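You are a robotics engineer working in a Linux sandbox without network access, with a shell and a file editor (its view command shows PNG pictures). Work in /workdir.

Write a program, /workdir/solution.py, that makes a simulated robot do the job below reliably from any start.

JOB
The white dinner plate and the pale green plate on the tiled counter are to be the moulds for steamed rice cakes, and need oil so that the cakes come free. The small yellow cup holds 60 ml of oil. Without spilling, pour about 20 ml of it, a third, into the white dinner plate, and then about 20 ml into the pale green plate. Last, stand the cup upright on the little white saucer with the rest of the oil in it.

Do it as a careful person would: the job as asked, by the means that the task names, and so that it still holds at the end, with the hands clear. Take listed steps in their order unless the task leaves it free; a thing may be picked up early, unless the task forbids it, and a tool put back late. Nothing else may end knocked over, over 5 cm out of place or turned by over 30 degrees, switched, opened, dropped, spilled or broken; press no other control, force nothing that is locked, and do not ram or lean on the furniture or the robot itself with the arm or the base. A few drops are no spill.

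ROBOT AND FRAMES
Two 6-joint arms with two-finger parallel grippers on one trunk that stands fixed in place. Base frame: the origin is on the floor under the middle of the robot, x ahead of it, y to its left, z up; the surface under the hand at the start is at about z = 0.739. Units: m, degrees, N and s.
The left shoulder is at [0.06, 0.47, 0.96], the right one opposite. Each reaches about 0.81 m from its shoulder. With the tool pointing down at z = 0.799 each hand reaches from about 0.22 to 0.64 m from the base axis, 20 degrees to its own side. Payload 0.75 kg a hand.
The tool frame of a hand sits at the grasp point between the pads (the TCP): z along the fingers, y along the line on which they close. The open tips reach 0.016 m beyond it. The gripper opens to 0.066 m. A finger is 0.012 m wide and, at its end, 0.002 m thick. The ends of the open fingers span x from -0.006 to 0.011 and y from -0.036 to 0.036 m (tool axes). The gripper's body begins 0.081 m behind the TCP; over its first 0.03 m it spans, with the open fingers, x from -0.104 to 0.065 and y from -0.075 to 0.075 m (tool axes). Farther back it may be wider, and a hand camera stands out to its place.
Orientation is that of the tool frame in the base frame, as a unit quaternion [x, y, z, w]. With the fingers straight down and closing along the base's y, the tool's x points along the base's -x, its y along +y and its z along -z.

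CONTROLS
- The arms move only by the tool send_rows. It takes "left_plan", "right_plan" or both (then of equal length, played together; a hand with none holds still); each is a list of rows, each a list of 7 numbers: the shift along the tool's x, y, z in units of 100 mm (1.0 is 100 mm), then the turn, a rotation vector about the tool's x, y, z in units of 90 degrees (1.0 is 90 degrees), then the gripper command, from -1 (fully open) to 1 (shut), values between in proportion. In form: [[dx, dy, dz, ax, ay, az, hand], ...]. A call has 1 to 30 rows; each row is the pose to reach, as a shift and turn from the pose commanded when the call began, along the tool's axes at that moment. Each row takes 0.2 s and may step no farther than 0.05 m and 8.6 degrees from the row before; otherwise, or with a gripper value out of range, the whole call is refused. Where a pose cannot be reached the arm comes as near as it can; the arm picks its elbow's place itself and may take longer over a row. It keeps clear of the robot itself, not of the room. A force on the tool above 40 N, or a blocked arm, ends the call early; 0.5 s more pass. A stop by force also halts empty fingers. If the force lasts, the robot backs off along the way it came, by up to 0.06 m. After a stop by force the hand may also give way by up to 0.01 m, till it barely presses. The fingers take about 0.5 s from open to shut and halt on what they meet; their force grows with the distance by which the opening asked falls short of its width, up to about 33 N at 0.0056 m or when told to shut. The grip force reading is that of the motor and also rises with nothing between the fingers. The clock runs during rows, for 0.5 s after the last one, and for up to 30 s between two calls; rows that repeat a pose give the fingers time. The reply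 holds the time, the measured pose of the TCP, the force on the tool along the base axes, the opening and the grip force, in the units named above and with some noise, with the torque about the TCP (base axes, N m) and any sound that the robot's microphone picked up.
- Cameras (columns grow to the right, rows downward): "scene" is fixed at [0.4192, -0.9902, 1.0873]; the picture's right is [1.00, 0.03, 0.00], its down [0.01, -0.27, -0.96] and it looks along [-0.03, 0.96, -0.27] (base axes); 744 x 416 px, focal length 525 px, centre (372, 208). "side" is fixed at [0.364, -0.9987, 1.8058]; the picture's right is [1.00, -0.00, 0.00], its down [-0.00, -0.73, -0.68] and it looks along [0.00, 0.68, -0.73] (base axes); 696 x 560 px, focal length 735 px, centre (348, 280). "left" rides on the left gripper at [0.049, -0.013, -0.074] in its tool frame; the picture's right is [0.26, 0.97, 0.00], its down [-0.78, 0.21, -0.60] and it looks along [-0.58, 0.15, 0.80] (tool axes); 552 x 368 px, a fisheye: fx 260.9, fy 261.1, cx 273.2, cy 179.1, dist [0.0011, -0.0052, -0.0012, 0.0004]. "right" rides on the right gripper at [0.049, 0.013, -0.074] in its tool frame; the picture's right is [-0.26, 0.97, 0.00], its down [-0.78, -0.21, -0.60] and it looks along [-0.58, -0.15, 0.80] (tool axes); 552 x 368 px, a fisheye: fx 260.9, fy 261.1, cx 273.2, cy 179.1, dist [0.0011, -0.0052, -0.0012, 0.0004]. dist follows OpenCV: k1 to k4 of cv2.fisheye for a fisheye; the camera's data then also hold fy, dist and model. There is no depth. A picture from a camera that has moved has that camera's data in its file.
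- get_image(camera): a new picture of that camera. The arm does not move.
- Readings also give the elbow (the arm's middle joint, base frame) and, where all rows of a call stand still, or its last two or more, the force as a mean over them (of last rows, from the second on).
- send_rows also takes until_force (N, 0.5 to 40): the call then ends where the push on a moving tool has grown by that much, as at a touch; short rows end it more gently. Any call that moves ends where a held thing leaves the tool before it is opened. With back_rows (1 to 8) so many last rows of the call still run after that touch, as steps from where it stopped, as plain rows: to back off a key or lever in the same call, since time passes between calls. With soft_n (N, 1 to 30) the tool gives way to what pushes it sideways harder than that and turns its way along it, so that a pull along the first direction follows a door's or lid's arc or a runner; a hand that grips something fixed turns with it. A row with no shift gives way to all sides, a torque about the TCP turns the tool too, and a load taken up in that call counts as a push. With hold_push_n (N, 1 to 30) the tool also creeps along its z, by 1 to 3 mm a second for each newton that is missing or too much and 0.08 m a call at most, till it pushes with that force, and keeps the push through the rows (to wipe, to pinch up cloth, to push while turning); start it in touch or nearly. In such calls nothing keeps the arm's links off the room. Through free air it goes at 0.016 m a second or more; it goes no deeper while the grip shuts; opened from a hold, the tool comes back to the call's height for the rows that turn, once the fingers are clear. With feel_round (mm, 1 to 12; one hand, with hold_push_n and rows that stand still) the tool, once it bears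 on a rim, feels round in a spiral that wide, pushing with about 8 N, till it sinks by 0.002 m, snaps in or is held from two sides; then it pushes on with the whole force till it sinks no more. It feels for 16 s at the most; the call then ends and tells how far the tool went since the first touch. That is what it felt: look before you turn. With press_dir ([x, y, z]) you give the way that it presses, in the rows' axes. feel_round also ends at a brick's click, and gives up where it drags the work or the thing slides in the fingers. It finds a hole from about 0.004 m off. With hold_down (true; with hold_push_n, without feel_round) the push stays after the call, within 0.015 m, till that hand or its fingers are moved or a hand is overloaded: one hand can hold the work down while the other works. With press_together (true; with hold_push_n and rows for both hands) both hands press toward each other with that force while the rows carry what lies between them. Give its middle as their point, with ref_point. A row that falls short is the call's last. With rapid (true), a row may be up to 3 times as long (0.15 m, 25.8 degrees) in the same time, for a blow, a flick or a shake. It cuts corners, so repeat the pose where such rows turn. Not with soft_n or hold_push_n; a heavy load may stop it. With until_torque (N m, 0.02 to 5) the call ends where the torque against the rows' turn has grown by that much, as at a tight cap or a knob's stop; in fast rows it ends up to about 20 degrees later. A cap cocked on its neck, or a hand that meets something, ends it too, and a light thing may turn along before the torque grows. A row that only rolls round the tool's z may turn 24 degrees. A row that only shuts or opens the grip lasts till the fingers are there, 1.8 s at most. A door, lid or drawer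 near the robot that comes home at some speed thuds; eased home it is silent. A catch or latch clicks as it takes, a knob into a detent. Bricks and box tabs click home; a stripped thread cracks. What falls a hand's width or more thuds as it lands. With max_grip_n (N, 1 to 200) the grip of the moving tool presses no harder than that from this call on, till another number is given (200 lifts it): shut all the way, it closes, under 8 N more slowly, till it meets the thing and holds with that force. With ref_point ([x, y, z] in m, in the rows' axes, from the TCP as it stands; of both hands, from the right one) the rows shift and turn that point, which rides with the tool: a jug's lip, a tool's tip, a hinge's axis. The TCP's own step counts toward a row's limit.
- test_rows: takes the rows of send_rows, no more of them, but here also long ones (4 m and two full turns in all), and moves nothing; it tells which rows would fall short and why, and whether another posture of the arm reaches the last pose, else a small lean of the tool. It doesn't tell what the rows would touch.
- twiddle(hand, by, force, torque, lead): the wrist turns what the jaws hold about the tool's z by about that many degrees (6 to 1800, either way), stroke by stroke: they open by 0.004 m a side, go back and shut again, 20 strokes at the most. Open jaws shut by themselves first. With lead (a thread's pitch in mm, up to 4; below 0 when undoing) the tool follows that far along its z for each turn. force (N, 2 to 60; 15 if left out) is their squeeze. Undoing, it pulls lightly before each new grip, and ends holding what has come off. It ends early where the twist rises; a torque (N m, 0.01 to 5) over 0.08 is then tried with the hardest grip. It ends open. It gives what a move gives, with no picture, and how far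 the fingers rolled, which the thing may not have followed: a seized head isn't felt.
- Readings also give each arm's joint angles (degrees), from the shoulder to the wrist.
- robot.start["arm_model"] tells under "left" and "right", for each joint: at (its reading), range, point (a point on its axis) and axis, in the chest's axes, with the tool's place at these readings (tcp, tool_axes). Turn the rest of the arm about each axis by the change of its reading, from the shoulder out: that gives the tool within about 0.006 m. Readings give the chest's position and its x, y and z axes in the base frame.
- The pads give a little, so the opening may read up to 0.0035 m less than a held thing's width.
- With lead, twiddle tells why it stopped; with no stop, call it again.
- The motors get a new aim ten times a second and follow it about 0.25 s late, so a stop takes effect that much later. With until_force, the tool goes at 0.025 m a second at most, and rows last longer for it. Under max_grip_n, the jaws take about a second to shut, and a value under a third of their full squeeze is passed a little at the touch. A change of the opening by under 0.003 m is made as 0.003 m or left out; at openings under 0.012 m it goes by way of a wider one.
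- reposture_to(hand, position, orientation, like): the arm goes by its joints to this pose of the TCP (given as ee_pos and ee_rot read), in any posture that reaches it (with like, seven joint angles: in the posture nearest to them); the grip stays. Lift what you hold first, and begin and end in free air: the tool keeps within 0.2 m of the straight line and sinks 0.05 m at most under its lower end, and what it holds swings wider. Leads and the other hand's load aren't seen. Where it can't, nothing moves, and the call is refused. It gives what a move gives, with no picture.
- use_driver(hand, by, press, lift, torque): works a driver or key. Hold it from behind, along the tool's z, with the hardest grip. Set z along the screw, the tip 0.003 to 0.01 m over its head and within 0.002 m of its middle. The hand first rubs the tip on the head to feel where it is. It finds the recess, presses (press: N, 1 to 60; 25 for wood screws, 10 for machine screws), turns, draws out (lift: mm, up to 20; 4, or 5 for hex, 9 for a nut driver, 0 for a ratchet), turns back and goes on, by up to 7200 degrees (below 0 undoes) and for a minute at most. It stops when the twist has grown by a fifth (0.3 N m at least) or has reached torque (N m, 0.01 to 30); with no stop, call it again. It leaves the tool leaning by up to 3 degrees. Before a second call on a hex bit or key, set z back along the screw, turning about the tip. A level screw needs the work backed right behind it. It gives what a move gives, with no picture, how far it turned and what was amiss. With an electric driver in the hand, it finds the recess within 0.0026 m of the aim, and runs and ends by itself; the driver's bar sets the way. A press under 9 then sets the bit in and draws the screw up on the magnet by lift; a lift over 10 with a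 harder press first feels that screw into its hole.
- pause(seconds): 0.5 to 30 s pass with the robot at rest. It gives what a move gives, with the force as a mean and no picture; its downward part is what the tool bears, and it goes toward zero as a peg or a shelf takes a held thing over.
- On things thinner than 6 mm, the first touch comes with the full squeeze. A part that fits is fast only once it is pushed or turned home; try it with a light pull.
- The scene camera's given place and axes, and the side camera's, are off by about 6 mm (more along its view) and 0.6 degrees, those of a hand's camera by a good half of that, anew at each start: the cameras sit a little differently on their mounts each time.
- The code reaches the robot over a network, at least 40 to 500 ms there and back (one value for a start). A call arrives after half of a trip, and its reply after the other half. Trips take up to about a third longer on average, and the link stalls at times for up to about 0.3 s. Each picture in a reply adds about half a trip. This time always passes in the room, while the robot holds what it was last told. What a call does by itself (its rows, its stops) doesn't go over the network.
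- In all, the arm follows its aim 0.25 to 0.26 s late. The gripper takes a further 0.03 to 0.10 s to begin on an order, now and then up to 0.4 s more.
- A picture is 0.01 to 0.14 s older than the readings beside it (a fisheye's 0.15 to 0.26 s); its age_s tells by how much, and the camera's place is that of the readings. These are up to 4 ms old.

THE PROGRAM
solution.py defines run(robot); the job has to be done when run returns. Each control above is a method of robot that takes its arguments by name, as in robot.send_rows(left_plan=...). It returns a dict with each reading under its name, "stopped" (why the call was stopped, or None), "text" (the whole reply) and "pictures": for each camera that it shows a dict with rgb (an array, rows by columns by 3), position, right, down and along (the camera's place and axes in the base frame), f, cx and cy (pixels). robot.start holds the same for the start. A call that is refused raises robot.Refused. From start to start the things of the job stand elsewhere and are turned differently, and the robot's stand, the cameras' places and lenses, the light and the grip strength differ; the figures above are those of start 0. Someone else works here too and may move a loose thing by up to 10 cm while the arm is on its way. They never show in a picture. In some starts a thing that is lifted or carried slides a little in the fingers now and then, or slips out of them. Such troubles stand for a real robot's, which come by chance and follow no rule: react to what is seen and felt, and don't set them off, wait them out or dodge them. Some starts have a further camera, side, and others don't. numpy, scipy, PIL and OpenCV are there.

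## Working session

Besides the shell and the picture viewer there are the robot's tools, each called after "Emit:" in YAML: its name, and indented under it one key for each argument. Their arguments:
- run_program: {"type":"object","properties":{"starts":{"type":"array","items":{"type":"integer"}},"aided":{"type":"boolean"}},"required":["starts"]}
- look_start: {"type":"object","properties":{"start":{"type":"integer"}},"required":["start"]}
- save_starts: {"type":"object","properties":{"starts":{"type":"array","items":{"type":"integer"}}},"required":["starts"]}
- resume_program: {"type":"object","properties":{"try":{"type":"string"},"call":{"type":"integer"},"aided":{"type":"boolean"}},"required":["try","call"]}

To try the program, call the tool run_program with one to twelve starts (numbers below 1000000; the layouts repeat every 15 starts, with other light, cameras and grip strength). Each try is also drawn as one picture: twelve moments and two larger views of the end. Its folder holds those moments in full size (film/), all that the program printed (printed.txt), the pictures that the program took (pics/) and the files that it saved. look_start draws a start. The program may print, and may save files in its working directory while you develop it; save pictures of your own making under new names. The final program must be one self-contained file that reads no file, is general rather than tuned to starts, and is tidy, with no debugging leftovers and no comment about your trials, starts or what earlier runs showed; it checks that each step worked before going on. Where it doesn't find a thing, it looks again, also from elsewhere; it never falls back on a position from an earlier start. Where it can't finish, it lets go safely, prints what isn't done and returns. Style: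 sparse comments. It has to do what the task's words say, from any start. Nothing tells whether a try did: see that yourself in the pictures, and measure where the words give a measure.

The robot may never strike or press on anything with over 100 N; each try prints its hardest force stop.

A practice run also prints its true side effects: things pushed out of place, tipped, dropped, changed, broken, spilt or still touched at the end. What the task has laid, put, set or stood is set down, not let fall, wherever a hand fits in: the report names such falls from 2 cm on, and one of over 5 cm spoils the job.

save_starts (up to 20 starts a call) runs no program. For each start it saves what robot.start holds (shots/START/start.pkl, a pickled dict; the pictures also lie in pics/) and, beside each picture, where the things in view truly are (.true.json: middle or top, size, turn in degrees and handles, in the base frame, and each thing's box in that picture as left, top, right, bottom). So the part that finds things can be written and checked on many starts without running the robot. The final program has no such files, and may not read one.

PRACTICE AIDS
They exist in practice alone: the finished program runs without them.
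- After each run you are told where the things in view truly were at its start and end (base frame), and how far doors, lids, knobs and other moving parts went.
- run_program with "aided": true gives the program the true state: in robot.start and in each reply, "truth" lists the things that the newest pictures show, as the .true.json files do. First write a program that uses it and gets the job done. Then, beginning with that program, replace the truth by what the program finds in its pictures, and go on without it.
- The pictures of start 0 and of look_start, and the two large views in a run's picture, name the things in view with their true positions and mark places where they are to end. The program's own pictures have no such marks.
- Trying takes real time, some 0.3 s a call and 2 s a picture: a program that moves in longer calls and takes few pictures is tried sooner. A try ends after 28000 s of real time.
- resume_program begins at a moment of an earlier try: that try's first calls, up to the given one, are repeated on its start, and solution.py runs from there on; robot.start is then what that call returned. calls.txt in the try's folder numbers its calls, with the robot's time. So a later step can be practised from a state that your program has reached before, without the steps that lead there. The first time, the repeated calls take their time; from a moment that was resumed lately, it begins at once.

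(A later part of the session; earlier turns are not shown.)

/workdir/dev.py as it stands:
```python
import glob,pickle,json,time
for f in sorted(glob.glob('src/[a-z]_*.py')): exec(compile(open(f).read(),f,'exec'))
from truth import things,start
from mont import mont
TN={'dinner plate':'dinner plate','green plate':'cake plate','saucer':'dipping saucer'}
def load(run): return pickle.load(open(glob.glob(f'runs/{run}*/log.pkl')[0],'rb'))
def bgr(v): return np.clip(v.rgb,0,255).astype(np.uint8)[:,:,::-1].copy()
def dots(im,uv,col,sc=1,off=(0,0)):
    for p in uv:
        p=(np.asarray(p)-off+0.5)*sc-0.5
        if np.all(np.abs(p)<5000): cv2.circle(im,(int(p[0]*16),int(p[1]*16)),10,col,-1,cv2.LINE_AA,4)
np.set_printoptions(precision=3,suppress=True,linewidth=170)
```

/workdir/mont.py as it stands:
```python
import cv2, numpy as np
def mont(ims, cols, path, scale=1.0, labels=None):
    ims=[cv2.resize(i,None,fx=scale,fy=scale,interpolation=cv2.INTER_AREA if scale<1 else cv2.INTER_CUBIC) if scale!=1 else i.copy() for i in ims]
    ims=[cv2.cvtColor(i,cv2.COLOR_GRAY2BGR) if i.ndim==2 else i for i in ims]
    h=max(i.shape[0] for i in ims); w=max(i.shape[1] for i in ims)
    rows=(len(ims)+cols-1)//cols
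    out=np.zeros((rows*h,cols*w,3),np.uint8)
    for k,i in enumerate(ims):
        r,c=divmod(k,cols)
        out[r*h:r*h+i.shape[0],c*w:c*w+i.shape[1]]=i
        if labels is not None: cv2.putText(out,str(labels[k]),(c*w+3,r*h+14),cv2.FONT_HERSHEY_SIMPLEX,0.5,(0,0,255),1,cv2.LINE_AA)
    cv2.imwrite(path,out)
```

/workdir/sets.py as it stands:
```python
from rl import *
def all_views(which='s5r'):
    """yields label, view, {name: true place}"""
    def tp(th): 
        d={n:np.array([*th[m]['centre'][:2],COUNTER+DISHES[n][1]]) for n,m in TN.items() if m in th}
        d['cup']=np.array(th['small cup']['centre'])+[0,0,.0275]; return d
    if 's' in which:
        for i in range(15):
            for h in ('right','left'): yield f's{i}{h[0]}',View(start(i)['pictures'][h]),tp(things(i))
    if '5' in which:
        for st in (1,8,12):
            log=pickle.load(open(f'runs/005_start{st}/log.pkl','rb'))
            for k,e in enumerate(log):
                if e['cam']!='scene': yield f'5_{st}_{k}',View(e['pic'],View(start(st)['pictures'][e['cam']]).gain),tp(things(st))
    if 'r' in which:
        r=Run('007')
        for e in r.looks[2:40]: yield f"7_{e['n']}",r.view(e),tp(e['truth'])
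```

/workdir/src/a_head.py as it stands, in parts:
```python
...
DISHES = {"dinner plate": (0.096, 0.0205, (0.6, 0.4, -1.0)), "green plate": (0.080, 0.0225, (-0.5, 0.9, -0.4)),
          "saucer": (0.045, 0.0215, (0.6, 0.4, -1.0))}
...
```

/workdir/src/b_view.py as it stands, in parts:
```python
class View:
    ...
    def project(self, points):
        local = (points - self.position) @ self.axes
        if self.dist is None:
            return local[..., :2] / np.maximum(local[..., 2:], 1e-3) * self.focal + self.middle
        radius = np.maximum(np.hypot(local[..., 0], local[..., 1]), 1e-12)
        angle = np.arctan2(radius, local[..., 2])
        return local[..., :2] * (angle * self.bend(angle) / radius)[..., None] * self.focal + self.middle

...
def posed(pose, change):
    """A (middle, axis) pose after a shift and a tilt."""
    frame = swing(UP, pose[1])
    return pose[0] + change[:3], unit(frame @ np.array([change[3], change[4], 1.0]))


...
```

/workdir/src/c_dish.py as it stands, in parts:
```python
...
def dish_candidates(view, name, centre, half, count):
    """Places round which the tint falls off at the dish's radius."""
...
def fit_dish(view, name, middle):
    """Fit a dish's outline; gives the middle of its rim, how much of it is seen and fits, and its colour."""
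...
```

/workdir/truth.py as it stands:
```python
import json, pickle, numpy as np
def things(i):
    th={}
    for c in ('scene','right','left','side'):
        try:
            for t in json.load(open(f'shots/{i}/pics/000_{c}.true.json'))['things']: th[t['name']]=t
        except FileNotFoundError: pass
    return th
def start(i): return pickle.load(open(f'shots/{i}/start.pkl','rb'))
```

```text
5_1_10   saucer k1 vis 1.00 el 52 d 0.28 ang 32.7 rr 0.646 seen 0.28 fits 0.62 g -1.010 w -0.041 b 0.31 [ 59. 262.  14.] 
5_1_10   saucer k2 vis 1.00 el 52 d 0.28 ang 36.6 rr 0.927 seen 0.19 fits 0.91 g -1.007 w -0.039 b 0.35 [111. 334.  22.] 
5_1_11   dinner k1 vis 0.85 el 44 d 0.31 ang 77.0 rr 0.425 seen 0.33 fits 0.75 g -0.987 w -0.047 b 0.35 [156. 456.  18.] 
5_1_11   dinner k2 vis 0.85 el 44 d 0.31 ang 75.1 rr 0.696 seen 0.37 fits 0.73 g -1.002 w -0.050 b 0.34 [222. 493. -25.] 
5_1_11   dinner k3 vis 0.85 el 44 d 0.31 ang 80.6 rr 0.859 seen 0.28 fits 0.94 g -0.999 w -0.047 b 0.36 [255. 557.   2.] 
5_1_11   saucer k2 vis 1.00 el 47 d 0.29 ang 27.7 rr 0.423 seen 0.43 fits 0.58 g -1.026 w -0.050 b 0.34 [ 96. 185.  16.] 
5_1_11   saucer k3 vis 1.00 el 47 d 0.29 ang 62.1 rr 0.995 seen 0.43 fits 0.71 g -0.061 w 0.167 b 0.70 [  45. -517.  -23.] 
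5_1_12   green  k0 vis 0.00 el 45 d 0.35 ang 98.2 rr 0.255 seen 0.35 fits 0.69 g 0.068 w 0.156 b 0.43 [-157. -573.  -14.] 
5_1_12   saucer k0 vis 0.65 el 56 d 0.30 ang 53.2 rr 1.157 seen 0.77 fits 0.89 g -0.064 w 0.188 b 0.61 [  61. -516.  -39.] 
5_1_12   saucer k1 vis 0.65 el 56 d 0.30 ang 50.9 rr 0.933 seen 0.76 fits 0.65 g -0.061 w 0.169 b 0.59 [  77. -444.   -6.] 
5_1_13   dinner k0 vis 0.20 el 52 d 0.21 ang 89.7 rr 1.369 seen 0.78 fits 0.65 g -0.936 w -0.045 b 0.38 [222. 488. -16.] 
5_1_13   dinner k3 vis 0.20 el 52 d 0.21 ang 94.7 rr 1.649 seen 1.00 fits 0.59 g -0.943 w -0.042 b 0.41 [263. 548.  15.] 
5_1_14   dinner k0 vis 0.45 el 45 d 0.49 ang 65.2 rr -0.158 seen 1.00 fits 0.71 g -1.004 w -0.048 b 0.33 [187. 450.  44.] 
5_1_14   dinner k1 vis 0.45 el 45 d 0.49 ang 67.2 rr -0.030 seen 1.00 fits 0.78 g -0.959 w -0.043 b 0.38 [242. 474.  16.] 
5_1_14   dinner k2 vis 0.45 el 45 d 0.49 ang 67.1 rr 0.154 seen 1.00 fits 0.78 g -1.020 w -0.047 b 0.35 [316. 491. -36.] 
5_1_15   dinner k0 vis 0.38 el 46 d 0.44 ang 77.4 rr 0.333 seen 0.69 fits 0.90 g -1.058 w -0.053 b 0.32 [351. 553. -63.] 
5_1_15   dinner k1 vis 0.38 el 46 d 0.44 ang 72.5 rr -0.145 seen 0.66 fits 0.67 g -1.019 w -0.050 b 0.34 [194. 448.  46.] 
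5_1_15   dinner k2 vis 0.38 el 46 d 0.44 ang 75.2 rr -0.029 seen 0.66 fits 0.78 g -0.959 w -0.046 b 0.41 [240. 476.  28.] 
5_1_16   dinner k0 vis 0.25 el 28 d 0.55 ang 68.3 rr -0.199 seen 0.63 fits 0.78 g -0.981 w -0.045 b 0.37 [290. 478.   3.] 
5_1_16   dinner k1 vis 0.25 el 28 d 0.55 ang 65.7 rr -0.382 seen 0.63 fits 0.62 g -1.022 w -0.052 b 0.35 [184. 474.  30.] 
5_1_16   dinner k2 vis 0.25 el 28 d 0.55 ang 1.3 rr 0.176 seen 0.18 fits 1.00 g -0.011 w 0.025 b 1.08 [  5. -90. -35.] 
< truncated lines 125-305 >
... seen 0.50 fits 0.70 g -1.023 w -0.049 b 0.37 [147. 291.  12.] 
7_5      saucer k3 vis 0.87 el 50 d 0.36 ang 29.1 rr 0.723 seen 0.34 fits 0.61 g -0.996 w -0.045 b 0.36 [125. 331.   5.] 
7_6      dinner k0 vis 0.27 el 37 d 0.46 ang 72.2 rr 0.009 seen 0.78 fits 0.60 g -0.933 w -0.041 b 0.38 [235. 489.  26.] 
7_6      dinner k1 vis 0.27 el 37 d 0.46 ang 72.5 rr 0.232 seen 0.92 fits 0.65 g -0.971 w -0.041 b 0.35 [323. 519. -18.] 
7_6      dinner k2 vis 0.27 el 37 d 0.46 ang 69.4 rr -0.121 seen 0.78 fits 0.69 g -1.019 w -0.050 b 0.32 [173. 460.  32.] 
7_6      saucer k2 vis 0.83 el 50 d 0.36 ang 33.0 rr 0.267 seen 1.00 fits 0.57 g -0.890 w -0.044 b 0.40 [134. 206. -28.] 
7_7      dinner k0 vis 0.90 el 69 d 0.31 ang 45.3 rr 0.933 seen 1.00 fits 0.67 g -0.965 w -0.043 b 0.35 [191. 398.  38.] 
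7_7      dinner k2 vis 0.90 el 69 d 0.31 ang 49.5 rr 2.001 seen 1.00 fits 0.93 g -0.925 w -0.039 b 0.40 [307. 705. -36.] 
7_7      dinner k3 vis 0.90 el 69 d 0.31 ang 48.0 rr 1.304 seen 1.00 fits 0.58 g -0.959 w -0.043 b 0.38 [235. 507.  21.] 
7_7      saucer k2 vis 1.00 el 40 d 0.45 ang 40.1 rr -0.042 seen 0.28 fits 0.65 g 0.024 w 0.149 b 0.53 [-265. -137.  -38.] 
7_8      dinner k1 vis 0.50 el 34 d 0.32 ang 16.2 rr 1.091 seen 0.48 fits 0.78 g -0.036 w 0.089 b 0.46 [ 132. -353.  -29.] 
7_8      saucer k0 vis 0.52 el 47 d 0.25 ang 53.5 rr 1.325 seen 0.73 fits 0.84 g -0.059 w 0.156 b 0.58 [  68. -470.    4.] 
7_8      saucer k3 vis 0.52 el 47 d 0.25 ang 55.8 rr 1.522 seen 0.62 fits 0.77 g -0.058 w 0.172 b 0.56 [  46. -528.  -19.] 
7_9      dinner k0 vis 0.47 el 28 d 0.29 ang 13.9 rr 1.172 seen 0.55 fits 0.73 g -0.041 w 0.109 b 0.51 [ 139. -324.  -18.] ACC
7_9      saucer k0 vis 0.25 el 40 d 0.21 ang 56.3 rr 1.599 seen 0.71 fits 0.66 g -0.057 w 0.143 b 0.56 [  76. -455.    0.] 
7_9      saucer k2 vis 0.25 el 40 d 0.21 ang 1.8 rr 0.132 seen 0.27 fits 1.00 g -0.027 w 0.040 b 0.80 [ 20.  -9. -18.] ACC
7_9      saucer k3 vis 0.25 el 40 d 0.21 ang 63.8 rr 1.765 seen 0.39 fits 0.74 g -0.070 w 0.204 b 0.58 [  -5. -520.  -16.] 
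7_10     dinner k1 vis 0.63 el 19 d 0.26 ang 10.3 rr 1.225 seen 0.45 fits 0.69 g -0.042 w 0.094 b 0.48 [ 128. -304.   -3.] 
7_10     dinner k3 vis 0.63 el 19 d 0.26 ang 14.3 rr 1.285 seen 0.18 fits 0.64 g -0.066 w 0.162 b 0.37 [  18. -352.  -12.] 
7_10     saucer k2 vis 0.28 el 28 d 0.18 ang 57.7 rr 2.235 seen 0.60 fits 0.79 g -0.025 w 0.051 b 0.66 [ 109. -494.   -6.] ACC
7_11     dinner k0 vis 0.42 el 24 d 0.27 ang 12.6 rr 1.296 seen 0.46 fits 0.89 g -0.037 w 0.087 b 0.64 [ 143. -332.  -13.] ACC
7_11     saucer k0 vis 0.12 el 35 d 0.19 ang 60.2 rr 1.644 seen 0.67 fits 0.68 g -0.053 w 0.103 b 0.37 [  55. -440.   10.] 
7_11     saucer k1 vis 0.12 el 35 d 0.19 ang 59.7 rr 1.916 seen 0.67 fits 0.75 g -0.054 w 0.111 b 0.38 [  82. -483.   -1.] 
7_11     saucer k2 vis 0.12 el 35 d 0.19 ang 59.7 rr 2.270 seen 0.71 fits 0.82 g -0.028 w 0.048 b 0.66 [ 115. -542.   -9.] ACC
7_11     saucer k3 vis 0.12 el 35 d 0.19 ang 63.2 rr 2.001 seen 0.22 fits 1.00 g -0.057 w 0.165 b 0.70 [  46. -515.  -11.] 
7_12     dinner k2 vis 0.32 el 57 d 0.13 ang 49.7 rr 2.948 seen 0.23 fits 0.59 g -0.267 w -0.018 b 0.77 [185. 411. -11.] 
7_13     dinner k3 vis 0.32 el 58 d 0.13 ang 42.6 rr 1.785 seen 0.46 fits 0.60 g -0.021 w 0.040 b 0.83 [120. 260. -19.] 
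7_14     dinner k2 vis 0.32 el 58 d 0.13 ang 50.3 rr 2.950 seen 0.19 fits 0.74 g -0.373 w -0.018 b 0.74 [185. 413.  -9.] 
7_14     saucer k1 vis 0.48 el 21 d 0.31 ang 15.8 rr 0.535 seen 0.21 fits 0.64 g -0.816 w -0.036 b 0.41 [141. 140.   6.] 
7_14     saucer k3 vis 0.48 el 21 d 0.31 ang 41.6 rr -0.804 seen 0.32 fits 0.97 g -0.013 w 0.043 b 0.85 [ -55. -259.   58.] ACC
7_16     saucer k0 vis 0.50 el 21 d 0.32 ang 39.2 rr -0.632 seen 0.45 fits 0.57 g -0.002 w 0.223 b 0.68 [ -48. -232.   12.] 
7_16     saucer k3 vis 0.50 el 21 d 0.32 ang 40.4 rr -0.795 seen 0.33 fits 0.59 g -0.013 w 0.041 b 0.87 [ -50. -259.   56.] 
7_17     saucer k2 vis 0.50 el 21 d 0.32 ang 41.0 rr -0.799 seen 0.32 fits 1.00 g -0.013 w 0.041 b 0.86 [ -51. -261.   60.] ACC
7_18     dinner k2 vis 0.32 el 58 d 0.14 ang 43.4 rr 1.656 seen 0.47 fits 0.66 g -0.022 w 0.042 b 0.83 [118. 256. -16.] ACC
7_18     saucer k2 vis 0.53 el 21 d 0.32 ang 15.8 rr 0.622 seen 0.28 fits 0.71 g -0.867 w -0.042 b 0.54 [150. 169.  -3.] 
7_19     dinner k2 vis 0.33 el 58 d 0.14 ang 43.3 rr 1.749 seen 0.47 fits 0.63 g -0.022 w 0.040 b 0.83 [119. 269. -21.] 
7_19     saucer k2 vis 0.53 el 21 d 0.32 ang 16.2 rr 0.777 seen 0.32 fits 0.71 g -0.825 w -0.041 b 0.58 [173. 211. -14.] 
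7_20     dinner k0 vis 0.40 el 22 d 0.73 ang 1.6 rr 0.137 seen 0.32 fits 0.87 g -0.006 w 0.255 b 0.58 [  5. -94. -40.] 
7_20     dinner k1 vis 0.40 el 22 d 0.73 ang 47.4 rr -0.372 seen 0.47 fits 0.65 g -0.932 w -0.046 b 0.39 [168. 510.  31.] 
7_20     dinner k2 vis 0.40 el 22 d 0.73 ang 48.5 rr -0.246 seen 0.46 fits 0.62 g -0.910 w -0.042 b 0.45 [264. 482.  22.] 
7_20     green  k3 vis 1.00 el 48 d 0.37 ang 32.8 rr 0.240 seen 0.22 fits 0.69 g 0.041 w 0.141 b 0.64 [-163. -193.    3.] 
7_20     saucer k0 vis 1.00 el 29 d 0.57 ang 13.6 rr 0.208 seen 0.43 fits 0.90 g -0.004 w 0.250 b 0.58 [ -60. -179.   15.] 
7_20     saucer k2 vis 1.00 el 29 d 0.57 ang 28.4 rr -0.282 seen 0.69 fits 0.63 g -0.941 w -0.043 b 0.47 [ 41. 281.  39.] 
7_20     saucer k3 vis 1.00 el 29 d 0.57 ang 17.4 rr 0.647 seen 0.24 fits 0.83 g -0.047 w 0.123 b 0.56 [  59. -424.   36.] ACC
7_21     dinner k0 vis 0.00 el 30 d 0.24 ang 95.2 rr 0.665 seen 0.53 fits 0.86 g -0.997 w -0.045 b 0.33 [178. 445.  15.] 
7_21     dinner k1 vis 0.00 el 30 d 0.24 ang 97.5 rr 1.140 seen 0.44 fits 0.66 g -1.014 w -0.045 b 0.31 [235. 539. -19.] 
7_21     dinner k2 vis 0.00 el 30 d 0.24 ang 92.3 rr 1.074 seen 0.51 fits 0.57 g -1.010 w -0.049 b 0.33 [260. 490. -17.] 
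7_21     dinner k3 vis 0.00 el 30 d 0.24 ang 99.1 rr 1.436 seen 0.28 fits 0.68 g -1.044 w -0.050 b 0.34 [292. 591.  -0.] 
7_22     dinner k0 vis 0.00 el 43 d 0.26 ang 93.8 rr 0.991 seen 0.33 fits 0.69 g -0.924 w -0.045 b 0.44 [263. 542.  19.] 
7_22     dinner k1 vis 0.00 el 43 d 0.26 ang 90.6 rr 0.942 seen 0.19 fits 0.65 g -0.781 w -0.041 b 0.46 [227. 531. -28.] 
7_22     saucer k1 vis 1.00 el 51 d 0.23 ang 39.4 rr 1.000 seen 0.18 fits 0.82 g -0.752 w -0.032 b 0.35 [101. 306. -10.] 
7_22     saucer k3 vis 1.00 el 51 d 0.23 ang 68.3 rr 0.649 seen 0.19 fits 0.70 g -0.141 w 0.107 b 0.44 [-259.  262.  -20.] 
7_26     dinner k2 vis 0.13 el 13 d 0.52 ang 18.7 rr -0.263 seen 0.35 fits 0.60 g -0.027 w 0.043 b 0.86 [118. 157. -23.] 
7_27     dinner k1 vis 1.00 el 45 d 0.40 ang 27.0 rr 0.883 seen 1.00 fits 0.68 g -0.868 w -0.037 b 0.39 [170. 396.  28.] 
7_27     dinner k2 vis 1.00 el 45 d 0.40 ang 29.6 rr 1.247 seen 1.00 fits 0.58 g -0.922 w -0.040 b 0.39 [246. 524.  21.] 
7_27     saucer k0 vis 1.00 el 29 d 0.57 ang 18.5 rr -0.454 seen 1.00 fits 0.66 g 0.002 w 0.214 b 0.83 [-100. -268.   60.] 
7_27     saucer k3 vis 1.00 el 29 d 0.57 ang 12.7 rr 0.906 seen 1.00 fits 0.65 g -1.029 w -0.042 b 0.33 [215. 499. -40.] 
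7_28     dinner k3 vis 0.88 el 61 d 0.32 ang 61.8 rr 0.687 seen 0.22 fits 0.73 g -0.989 w -0.042 b 0.33 [181. 445.  13.] 
7_28     saucer k3 vis 0.98 el 50 d 0.36 ang 29.9 rr 1.080 seen 0.31 fits 0.78 g -0.988 w -0.042 b 0.36 [227. 416. -29.] 
7_29     dinner k1 vis 0.88 el 69 d 0.31 ang 45.9 rr 0.953 seen 0.93 fits 0.69 g -0.957 w -0.042 b 0.36 [190. 404.  40.] 
7_29     dinner k2 vis 0.88 el 69 d 0.31 ang 50.0 rr 2.038 seen 1.00 fits 0.88 g -0.921 w -0.038 b 0.39 [306. 715. -34.] 
7_29     dinner k3 vis 0.88 el 69 d 0.31 ang 48.5 rr 1.335 seen 1.00 fits 0.63 g -0.954 w -0.043 b 0.38 [236. 515.  22.] 
7_29     saucer k0 vis 1.00 el 40 d 0.44 ang 28.9 rr -0.467 seen 1.00 fits 0.57 g 0.004 w 0.207 b 0.86 [ -58. -248.   66.] 
7_30     green  k2 vis 0.37 el 62 d 0.14 ang 38.5 rr 1.542 seen 0.56 fits 0.64 g 0.056 w 0.147 b 0.69 [-191. -178.  -16.] 
7_30     saucer k0 vis 0.57 el 23 d 0.32 ang 12.8 rr 0.386 seen 0.25 fits 1.00 g -0.005 w 0.163 b 0.79 [ -61. -135.   12.] 
7_31     dinner k1 vis 1.00 el 45 d 0.39 ang 26.5 rr 0.924 seen 1.00 fits 0.76 g -0.887 w -0.040 b 0.38 [174. 406.  18.] 
7_31     dinner k2 vis 1.00 el 45 d 0.39 ang 30.5 rr 1.921 seen 1.00 fits 0.83 g -0.830 w -0.032 b 0.43 [372. 747. -36.] 
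7_31     saucer k0 vis 1.00 el 29 d 0.57 ang 18.8 rr -0.456 seen 1.00 fits 0.70 g 0.003 w 0.216 b 0.82 [-101. -269.   58.] 
7_31     saucer k2 vis 1.00 el 29 d 0.57 ang 19.0 rr -0.490 seen 1.00 fits 0.64 g 0.003 w 0.213 b 0.83 [-115. -279.   69.] 
7_32     dinner k3 vis 0.87 el 61 d 0.32 ang 61.9 rr 0.776 seen 0.22 fits 0.69 g -0.989 w -0.041 b 0.30 [195. 461.  -2.] 
7_32     saucer k0 vis 1.00 el 50 d 0.36 ang 38.0 rr -0.307 seen 1.00 fits 0.57 g 0.004 w 0.207 b 0.82 [ -90. -197.   58.] 
7_33     dinner k0 vis 0.88 el 69 d 0.31 ang 45.8 rr 0.944 seen 1.00 fits 0.66 g -0.942 w -0.043 b 0.35 [186. 402.  39.] 
7_33     dinner k2 vis 0.88 el 69 d 0.31 ang 48.5 rr 1.368 seen 1.00 fits 0.68 g -0.942 w -0.042 b 0.38 [234. 526.  17.] 
7_33     dinner k3 vis 0.88 el 69 d 0.31 ang 49.4 rr 1.424 seen 1.00 fits 0.73 g -0.889 w -0.037 b 0.40 [229. 551.  24.] 
7_34     dinner k1 vis 0.30 el 14 d 0.53 ang 0.5 rr 0.132 seen 0.24 fits 0.83 g -0.009 w 0.039 b 0.84 [ -8. -68. -14.] ACC
7_34     green  k2 vis 0.37 el 63 d 0.14 ang 39.3 rr 1.537 seen 0.55 fits 0.61 g 0.052 w 0.143 b 0.69 [-195. -182.  -16.] 
7_34     saucer k0 vis 0.52 el 24 d 0.32 ang 13.5 rr 0.556 seen 0.18 fits 0.64 g -0.004 w 0.188 b 0.75 [ -69. -187.   -2.] 
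7_35     dinner k1 vis 1.00 el 45 d 0.40 ang 27.0 rr 0.865 seen 1.00 fits 0.78 g -0.895 w -0.042 b 0.35 [166. 391.  35.] 
7_35     dinner k2 vis 1.00 el 45 d 0.40 ang 30.5 rr 1.837 seen 0.99 fits 0.74 g -0.811 w -0.030 b 0.43 [357. 725. -26.] 
7_35     dinner k3 vis 1.00 el 45 d 0.40 ang 29.2 rr 1.248 seen 1.00 fits 0.57 g -0.905 w -0.040 b 0.40 [245. 523.  19.] 
7_35     saucer k0 vis 1.00 el 29 d 0.57 ang 18.5 rr -0.455 seen 1.00 fits 0.66 g 0.002 w 0.216 b 0.79 [-101. -269.   59.] 
7_36     green  k2 vis 0.37 el 63 d 0.14 ang 40.0 rr 1.551 seen 0.57 fits 0.64 g 0.055 w 0.147 b 0.69 [-193. -185.  -16.] 
7_37     dinner k1 vis 1.00 el 45 d 0.40 ang 27.3 rr 0.862 seen 1.00 fits 0.74 g -0.923 w -0.041 b 0.36 [162. 391.  34.] 
7_37     dinner k2 vis 1.00 el 45 d 0.40 ang 30.7 rr 1.815 seen 1.00 fits 0.68 g -0.804 w -0.032 b 0.44 [350. 717. -27.] 
7_37     dinner k3 vis 1.00 el 45 d 0.40 ang 29.0 rr 1.209 seen 1.00 fits 0.62 g -0.916 w -0.039 b 0.39 [232. 511.  14.] 
7_37     saucer k0 vis 1.00 el 29 d 0.57 ang 18.8 rr -0.457 seen 1.00 fits 0.72 g 0.003 w 0.215 b 0.82 [-103. -269.   59.] 
7_37     saucer k3 vis 1.00 el 29 d 0.57 ang 12.1 rr 0.821 seen 1.00 fits 0.76 g -0.964 w -0.038 b 0.36 [184. 457. -38.] 
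7_38     dinner k2 vis 0.87 el 61 d 0.32 ang 61.6 rr 0.714 seen 0.23 fits 0.71 g -0.979 w -0.039 b 0.32 [185. 450.   5.] 
7_38     dinner k3 vis 0.87 el 61 d 0.32 ang 65.1 rr 1.276 seen 0.22 fits 0.62 g -0.991 w -0.039 b 0.34 [309. 584. -35.] 
--- missed
none {'lab': 's1l', 'name': 'dinner plate', 'k': -1, 'vis': np.float64(0.4), 'el': np.float64(38.11987300617807), 'd': np.float64(0.515949241689529)}
s6r      dinner k0 vis 0.92 el 58 d 0.42 ang 1.1 rr -0.009 seen 0.93 fits 0.75 g -0.008 w 0.035 b 0.89 [2. 7. 4.]
s7r      dinner k0 vis 0.83 el 56 d 0.46 ang 2.4 rr -0.009 seen 0.78 fits 0.71 g -0.007 w 0.025 b 0.97 [10. -9. 15.]
s13r     dinner k0 vis 1.00 el 61 d 0.39 ang 1.1 rr -0.029 seen 1.00 fits 0.58 g -0.010 w 0.032 b 0.88 [-4. -5. 12.]
s14r     dinner k0 vis 0.88 el 59 d 0.39 ang 1.3 rr 0.000 seen 0.89 fits 0.74 g -0.009 w 0.030 b 0.90 [-3.  7. -4.]
none {'lab': 's14l', 'name': 'saucer', 'k': -1, 'vis': np.float64(0.5), 'el': np.float64(52.476868031521136), 'd': np.float64(0.5080017519654829)}
none {'lab': '5_1_0', 'name': 'saucer', 'k': -1, 'vis': np.float64(0.35), 'el': np.float64(62.451954942000704), 'd': np.float64(0.39238760174093174)}
5_1_1    dinner k0 vis 0.88 el 67 d 0.35 ang 4.6 rr -0.046 seen 0.78 fits 0.65 g -0.008 w 0.031 b 0.90 [-2. 31.  6.]
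none {'lab': '5_1_7', 'name': 'saucer', 'k': -1, 'vis': np.float64(0.36666666666666664), 'el': np.float64(47.182330189610376), 'd': np.float64(0.33714132051707935)}
none {'lab': '5_1_8', 'name': 'saucer', 'k': -1, 'vis': np.float64(0.38333333333333336), 'el': np.float64(32.33278865761105), 'd': np.float64(0.3348690191701824)}
5_1_9    saucer k0 vis 0.90 el 52 d 0.32 ang 4.1 rr -0.019 seen 1.00 fits 0.75 g -0.022 w 0.042 b 0.99 [-17.  16.   2.]
5_1_12   dinner k0 vis 0.75 el 44 d 0.35 ang 5.4 rr -0.098 seen 0.77 fits 0.59 g -0.009 w 0.031 b 0.86 [-21.  42.   4.]
5_1_15   dinner k3 vis 0.38 el 46 d 0.44 ang 0.9 rr -0.085 seen 0.38 fits 0.49 g -0.010 w 0.032 b 1.04 [-8. 28. 24.]
none {'lab': '5_1_21', 'name': 'saucer', 'k': -1, 'vis': np.float64(0.45), 'el': np.float64(43.75182316448144), 'd': np.float64(0.3610802403898613)}
5_1_23   dinner k3 vis 0.62 el 39 d 0.41 ang 1.9 rr 0.022 seen 0.58 fits 0.66 g -0.008 w 0.033 b 1.03 [ -4. -16.   2.]
none {'lab': '5_8_14', 'name': 'saucer', 'k': -1, 'vis': np.float64(0.3333333333333333), 'el': np.float64(54.395161267501905), 'd': np.float64(0.42666418879488816)}
5_8_15   saucer k0 vis 0.55 el 58 d 0.37 ang 0.9 rr -0.003 seen 0.37 fits 1.00 g -0.021 w 0.038 b 0.88 [ 1. -5.  3.]
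5_8_22   saucer k0 vis 1.00 el 28 d 0.38 ang 2.2 rr 0.010 seen 1.00 fits 0.75 g -0.023 w 0.037 b 1.06 [ -1. -14.   6.]
5_12_9   dinner k0 vis 0.58 el 45 d 0.31 ang 1.5 rr -0.018 seen 0.38 fits 0.96 g -0.011 w 0.031 b 0.82 [ 1.  1. 10.]
none {'lab': '5_12_17', 'name': 'saucer', 'k': -1, 'vis': np.float64(0.31666666666666665), 'el': np.float64(35.540775008314014), 'd': np.float64(0.3874194109747213)}
5_12_22  saucer k0 vis 0.92 el 25 d 0.43 ang 3.7 rr 0.009 seen 0.65 fits 0.65 g -0.022 w 0.038 b 1.08 [-20. -16. -10.]
7_5      dinner k0 vis 0.87 el 61 d 0.32 ang 1.2 rr 0.006 seen 0.88 fits 0.74 g -0.008 w 0.031 b 0.92 [ 0. -7.  0.]
7_8      dinner k0 vis 0.50 el 34 d 0.32 ang 1.9 rr -0.105 seen 0.57 fits 0.59 g -0.010 w 0.032 b 0.87 [-19.  26.  15.]
7_9      dinner k1 vis 0.47 el 28 d 0.29 ang 2.7 rr -0.057 seen 0.62 fits 0.48 g -0.010 w 0.032 b 0.87 [-3. 21. -2.]
282
dinner plate fits [0.654 0.704 0.819 0.888 0.973 1.    1.   ]
dinner plate green [-0.013 -0.012 -0.01  -0.009 -0.008 -0.007 -0.006]
dinner plate warm [0.025 0.027 0.03  0.031 0.032 0.041 0.045]
dinner plate bright [0.647 0.842 0.901 0.93  0.983 1.055 1.107]
dinner plate rr [-0.101 -0.037 -0.01   0.003  0.014  0.075  0.123]
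green plate fits [0.683 0.79  0.938 0.973 1.    1.    1.   ]
green plate green [0.051 0.053 0.062 0.064 0.066 0.068 0.071]
green plate warm [0.03  0.031 0.038 0.04  0.042 0.046 0.05 ]
green plate bright [0.718 0.749 0.812 0.94  0.97  1.011 1.084]
green plate rr [-0.105 -0.061 -0.004  0.005  0.016  0.051  0.093]
saucer fits [0.654 0.75  0.863 0.964 1.    1.    1.   ]
saucer green [-0.027 -0.025 -0.024 -0.023 -0.021 -0.02  -0.017]
saucer warm [0.031 0.036 0.038 0.04  0.044 0.048 0.05 ]
saucer bright [0.726 0.769 0.873 0.97  1.01  1.084 1.248]
saucer rr [-0.101 -0.037 -0.016  0.002  0.024  0.1    0.13 ]
```

```bash
cd /workdir; cat > t20.py <<'E'
from sets import *
import dev
G=vars(dev); of=G['fit_outline']; last={}
def fo(*a,**k):
    r=of(*a,**k); last['r']=r; last['a']=a; return r
G['fit_outline']=fo
ims=[];labs=[]
want={'s13r':'dinner plate','s6r':'dinner plate','5_1_12':'dinner plate','7_5':'dinner plate','5_1_9':'saucer','7_8':'dinner plate'}
for lab,v,T in all_views():
    if lab not in want: continue
    name=want[lab]; m=dish_candidates(v,name,T[name],(.05,.05),1)[0]; d=fit_dish(v,name,m)
    ch,seen,err,h=last['r']; pts=last['a'][2](posed(last['a'][1],ch))[0]; uv=v.project(pts)
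    c=uv.mean(0); s=np.ptp(uv,axis=0).max()*0.62; sc=190/s; off=c-s
    M=np.float32([[sc,0,-(off[0]-.5)*sc-.5],[0,sc,-(off[1]-.5)*sc-.5]])
    x=cv2.GaussianBlur(v.logs@np.float32(DISHES[name][2]),(0,0),0.8)
    for im in (bgr(v),cv2.cvtColor(np.uint8(np.clip(128+x*1500,0,255)),cv2.COLOR_GRAY2BGR)):
        im=cv2.warpAffine(im,M,(380,380),flags=cv2.INTER_CUBIC)
        dots(im,uv[seen&(err<1.2)],(0,200,0),sc,off); dots(im,uv[seen&(err>=1.2)&np.isfinite(err)],(0,0,255),sc,off); dots(im,uv[seen&~np.isfinite(err)],(255,0,0),sc,off)
        ims.append(im); labs.append(f"{lab} {d['fits']:.2f}")
mont(ims,4,'v/m.png',1,labs)
E
python3 t20.py
```

```text
(no output)
```

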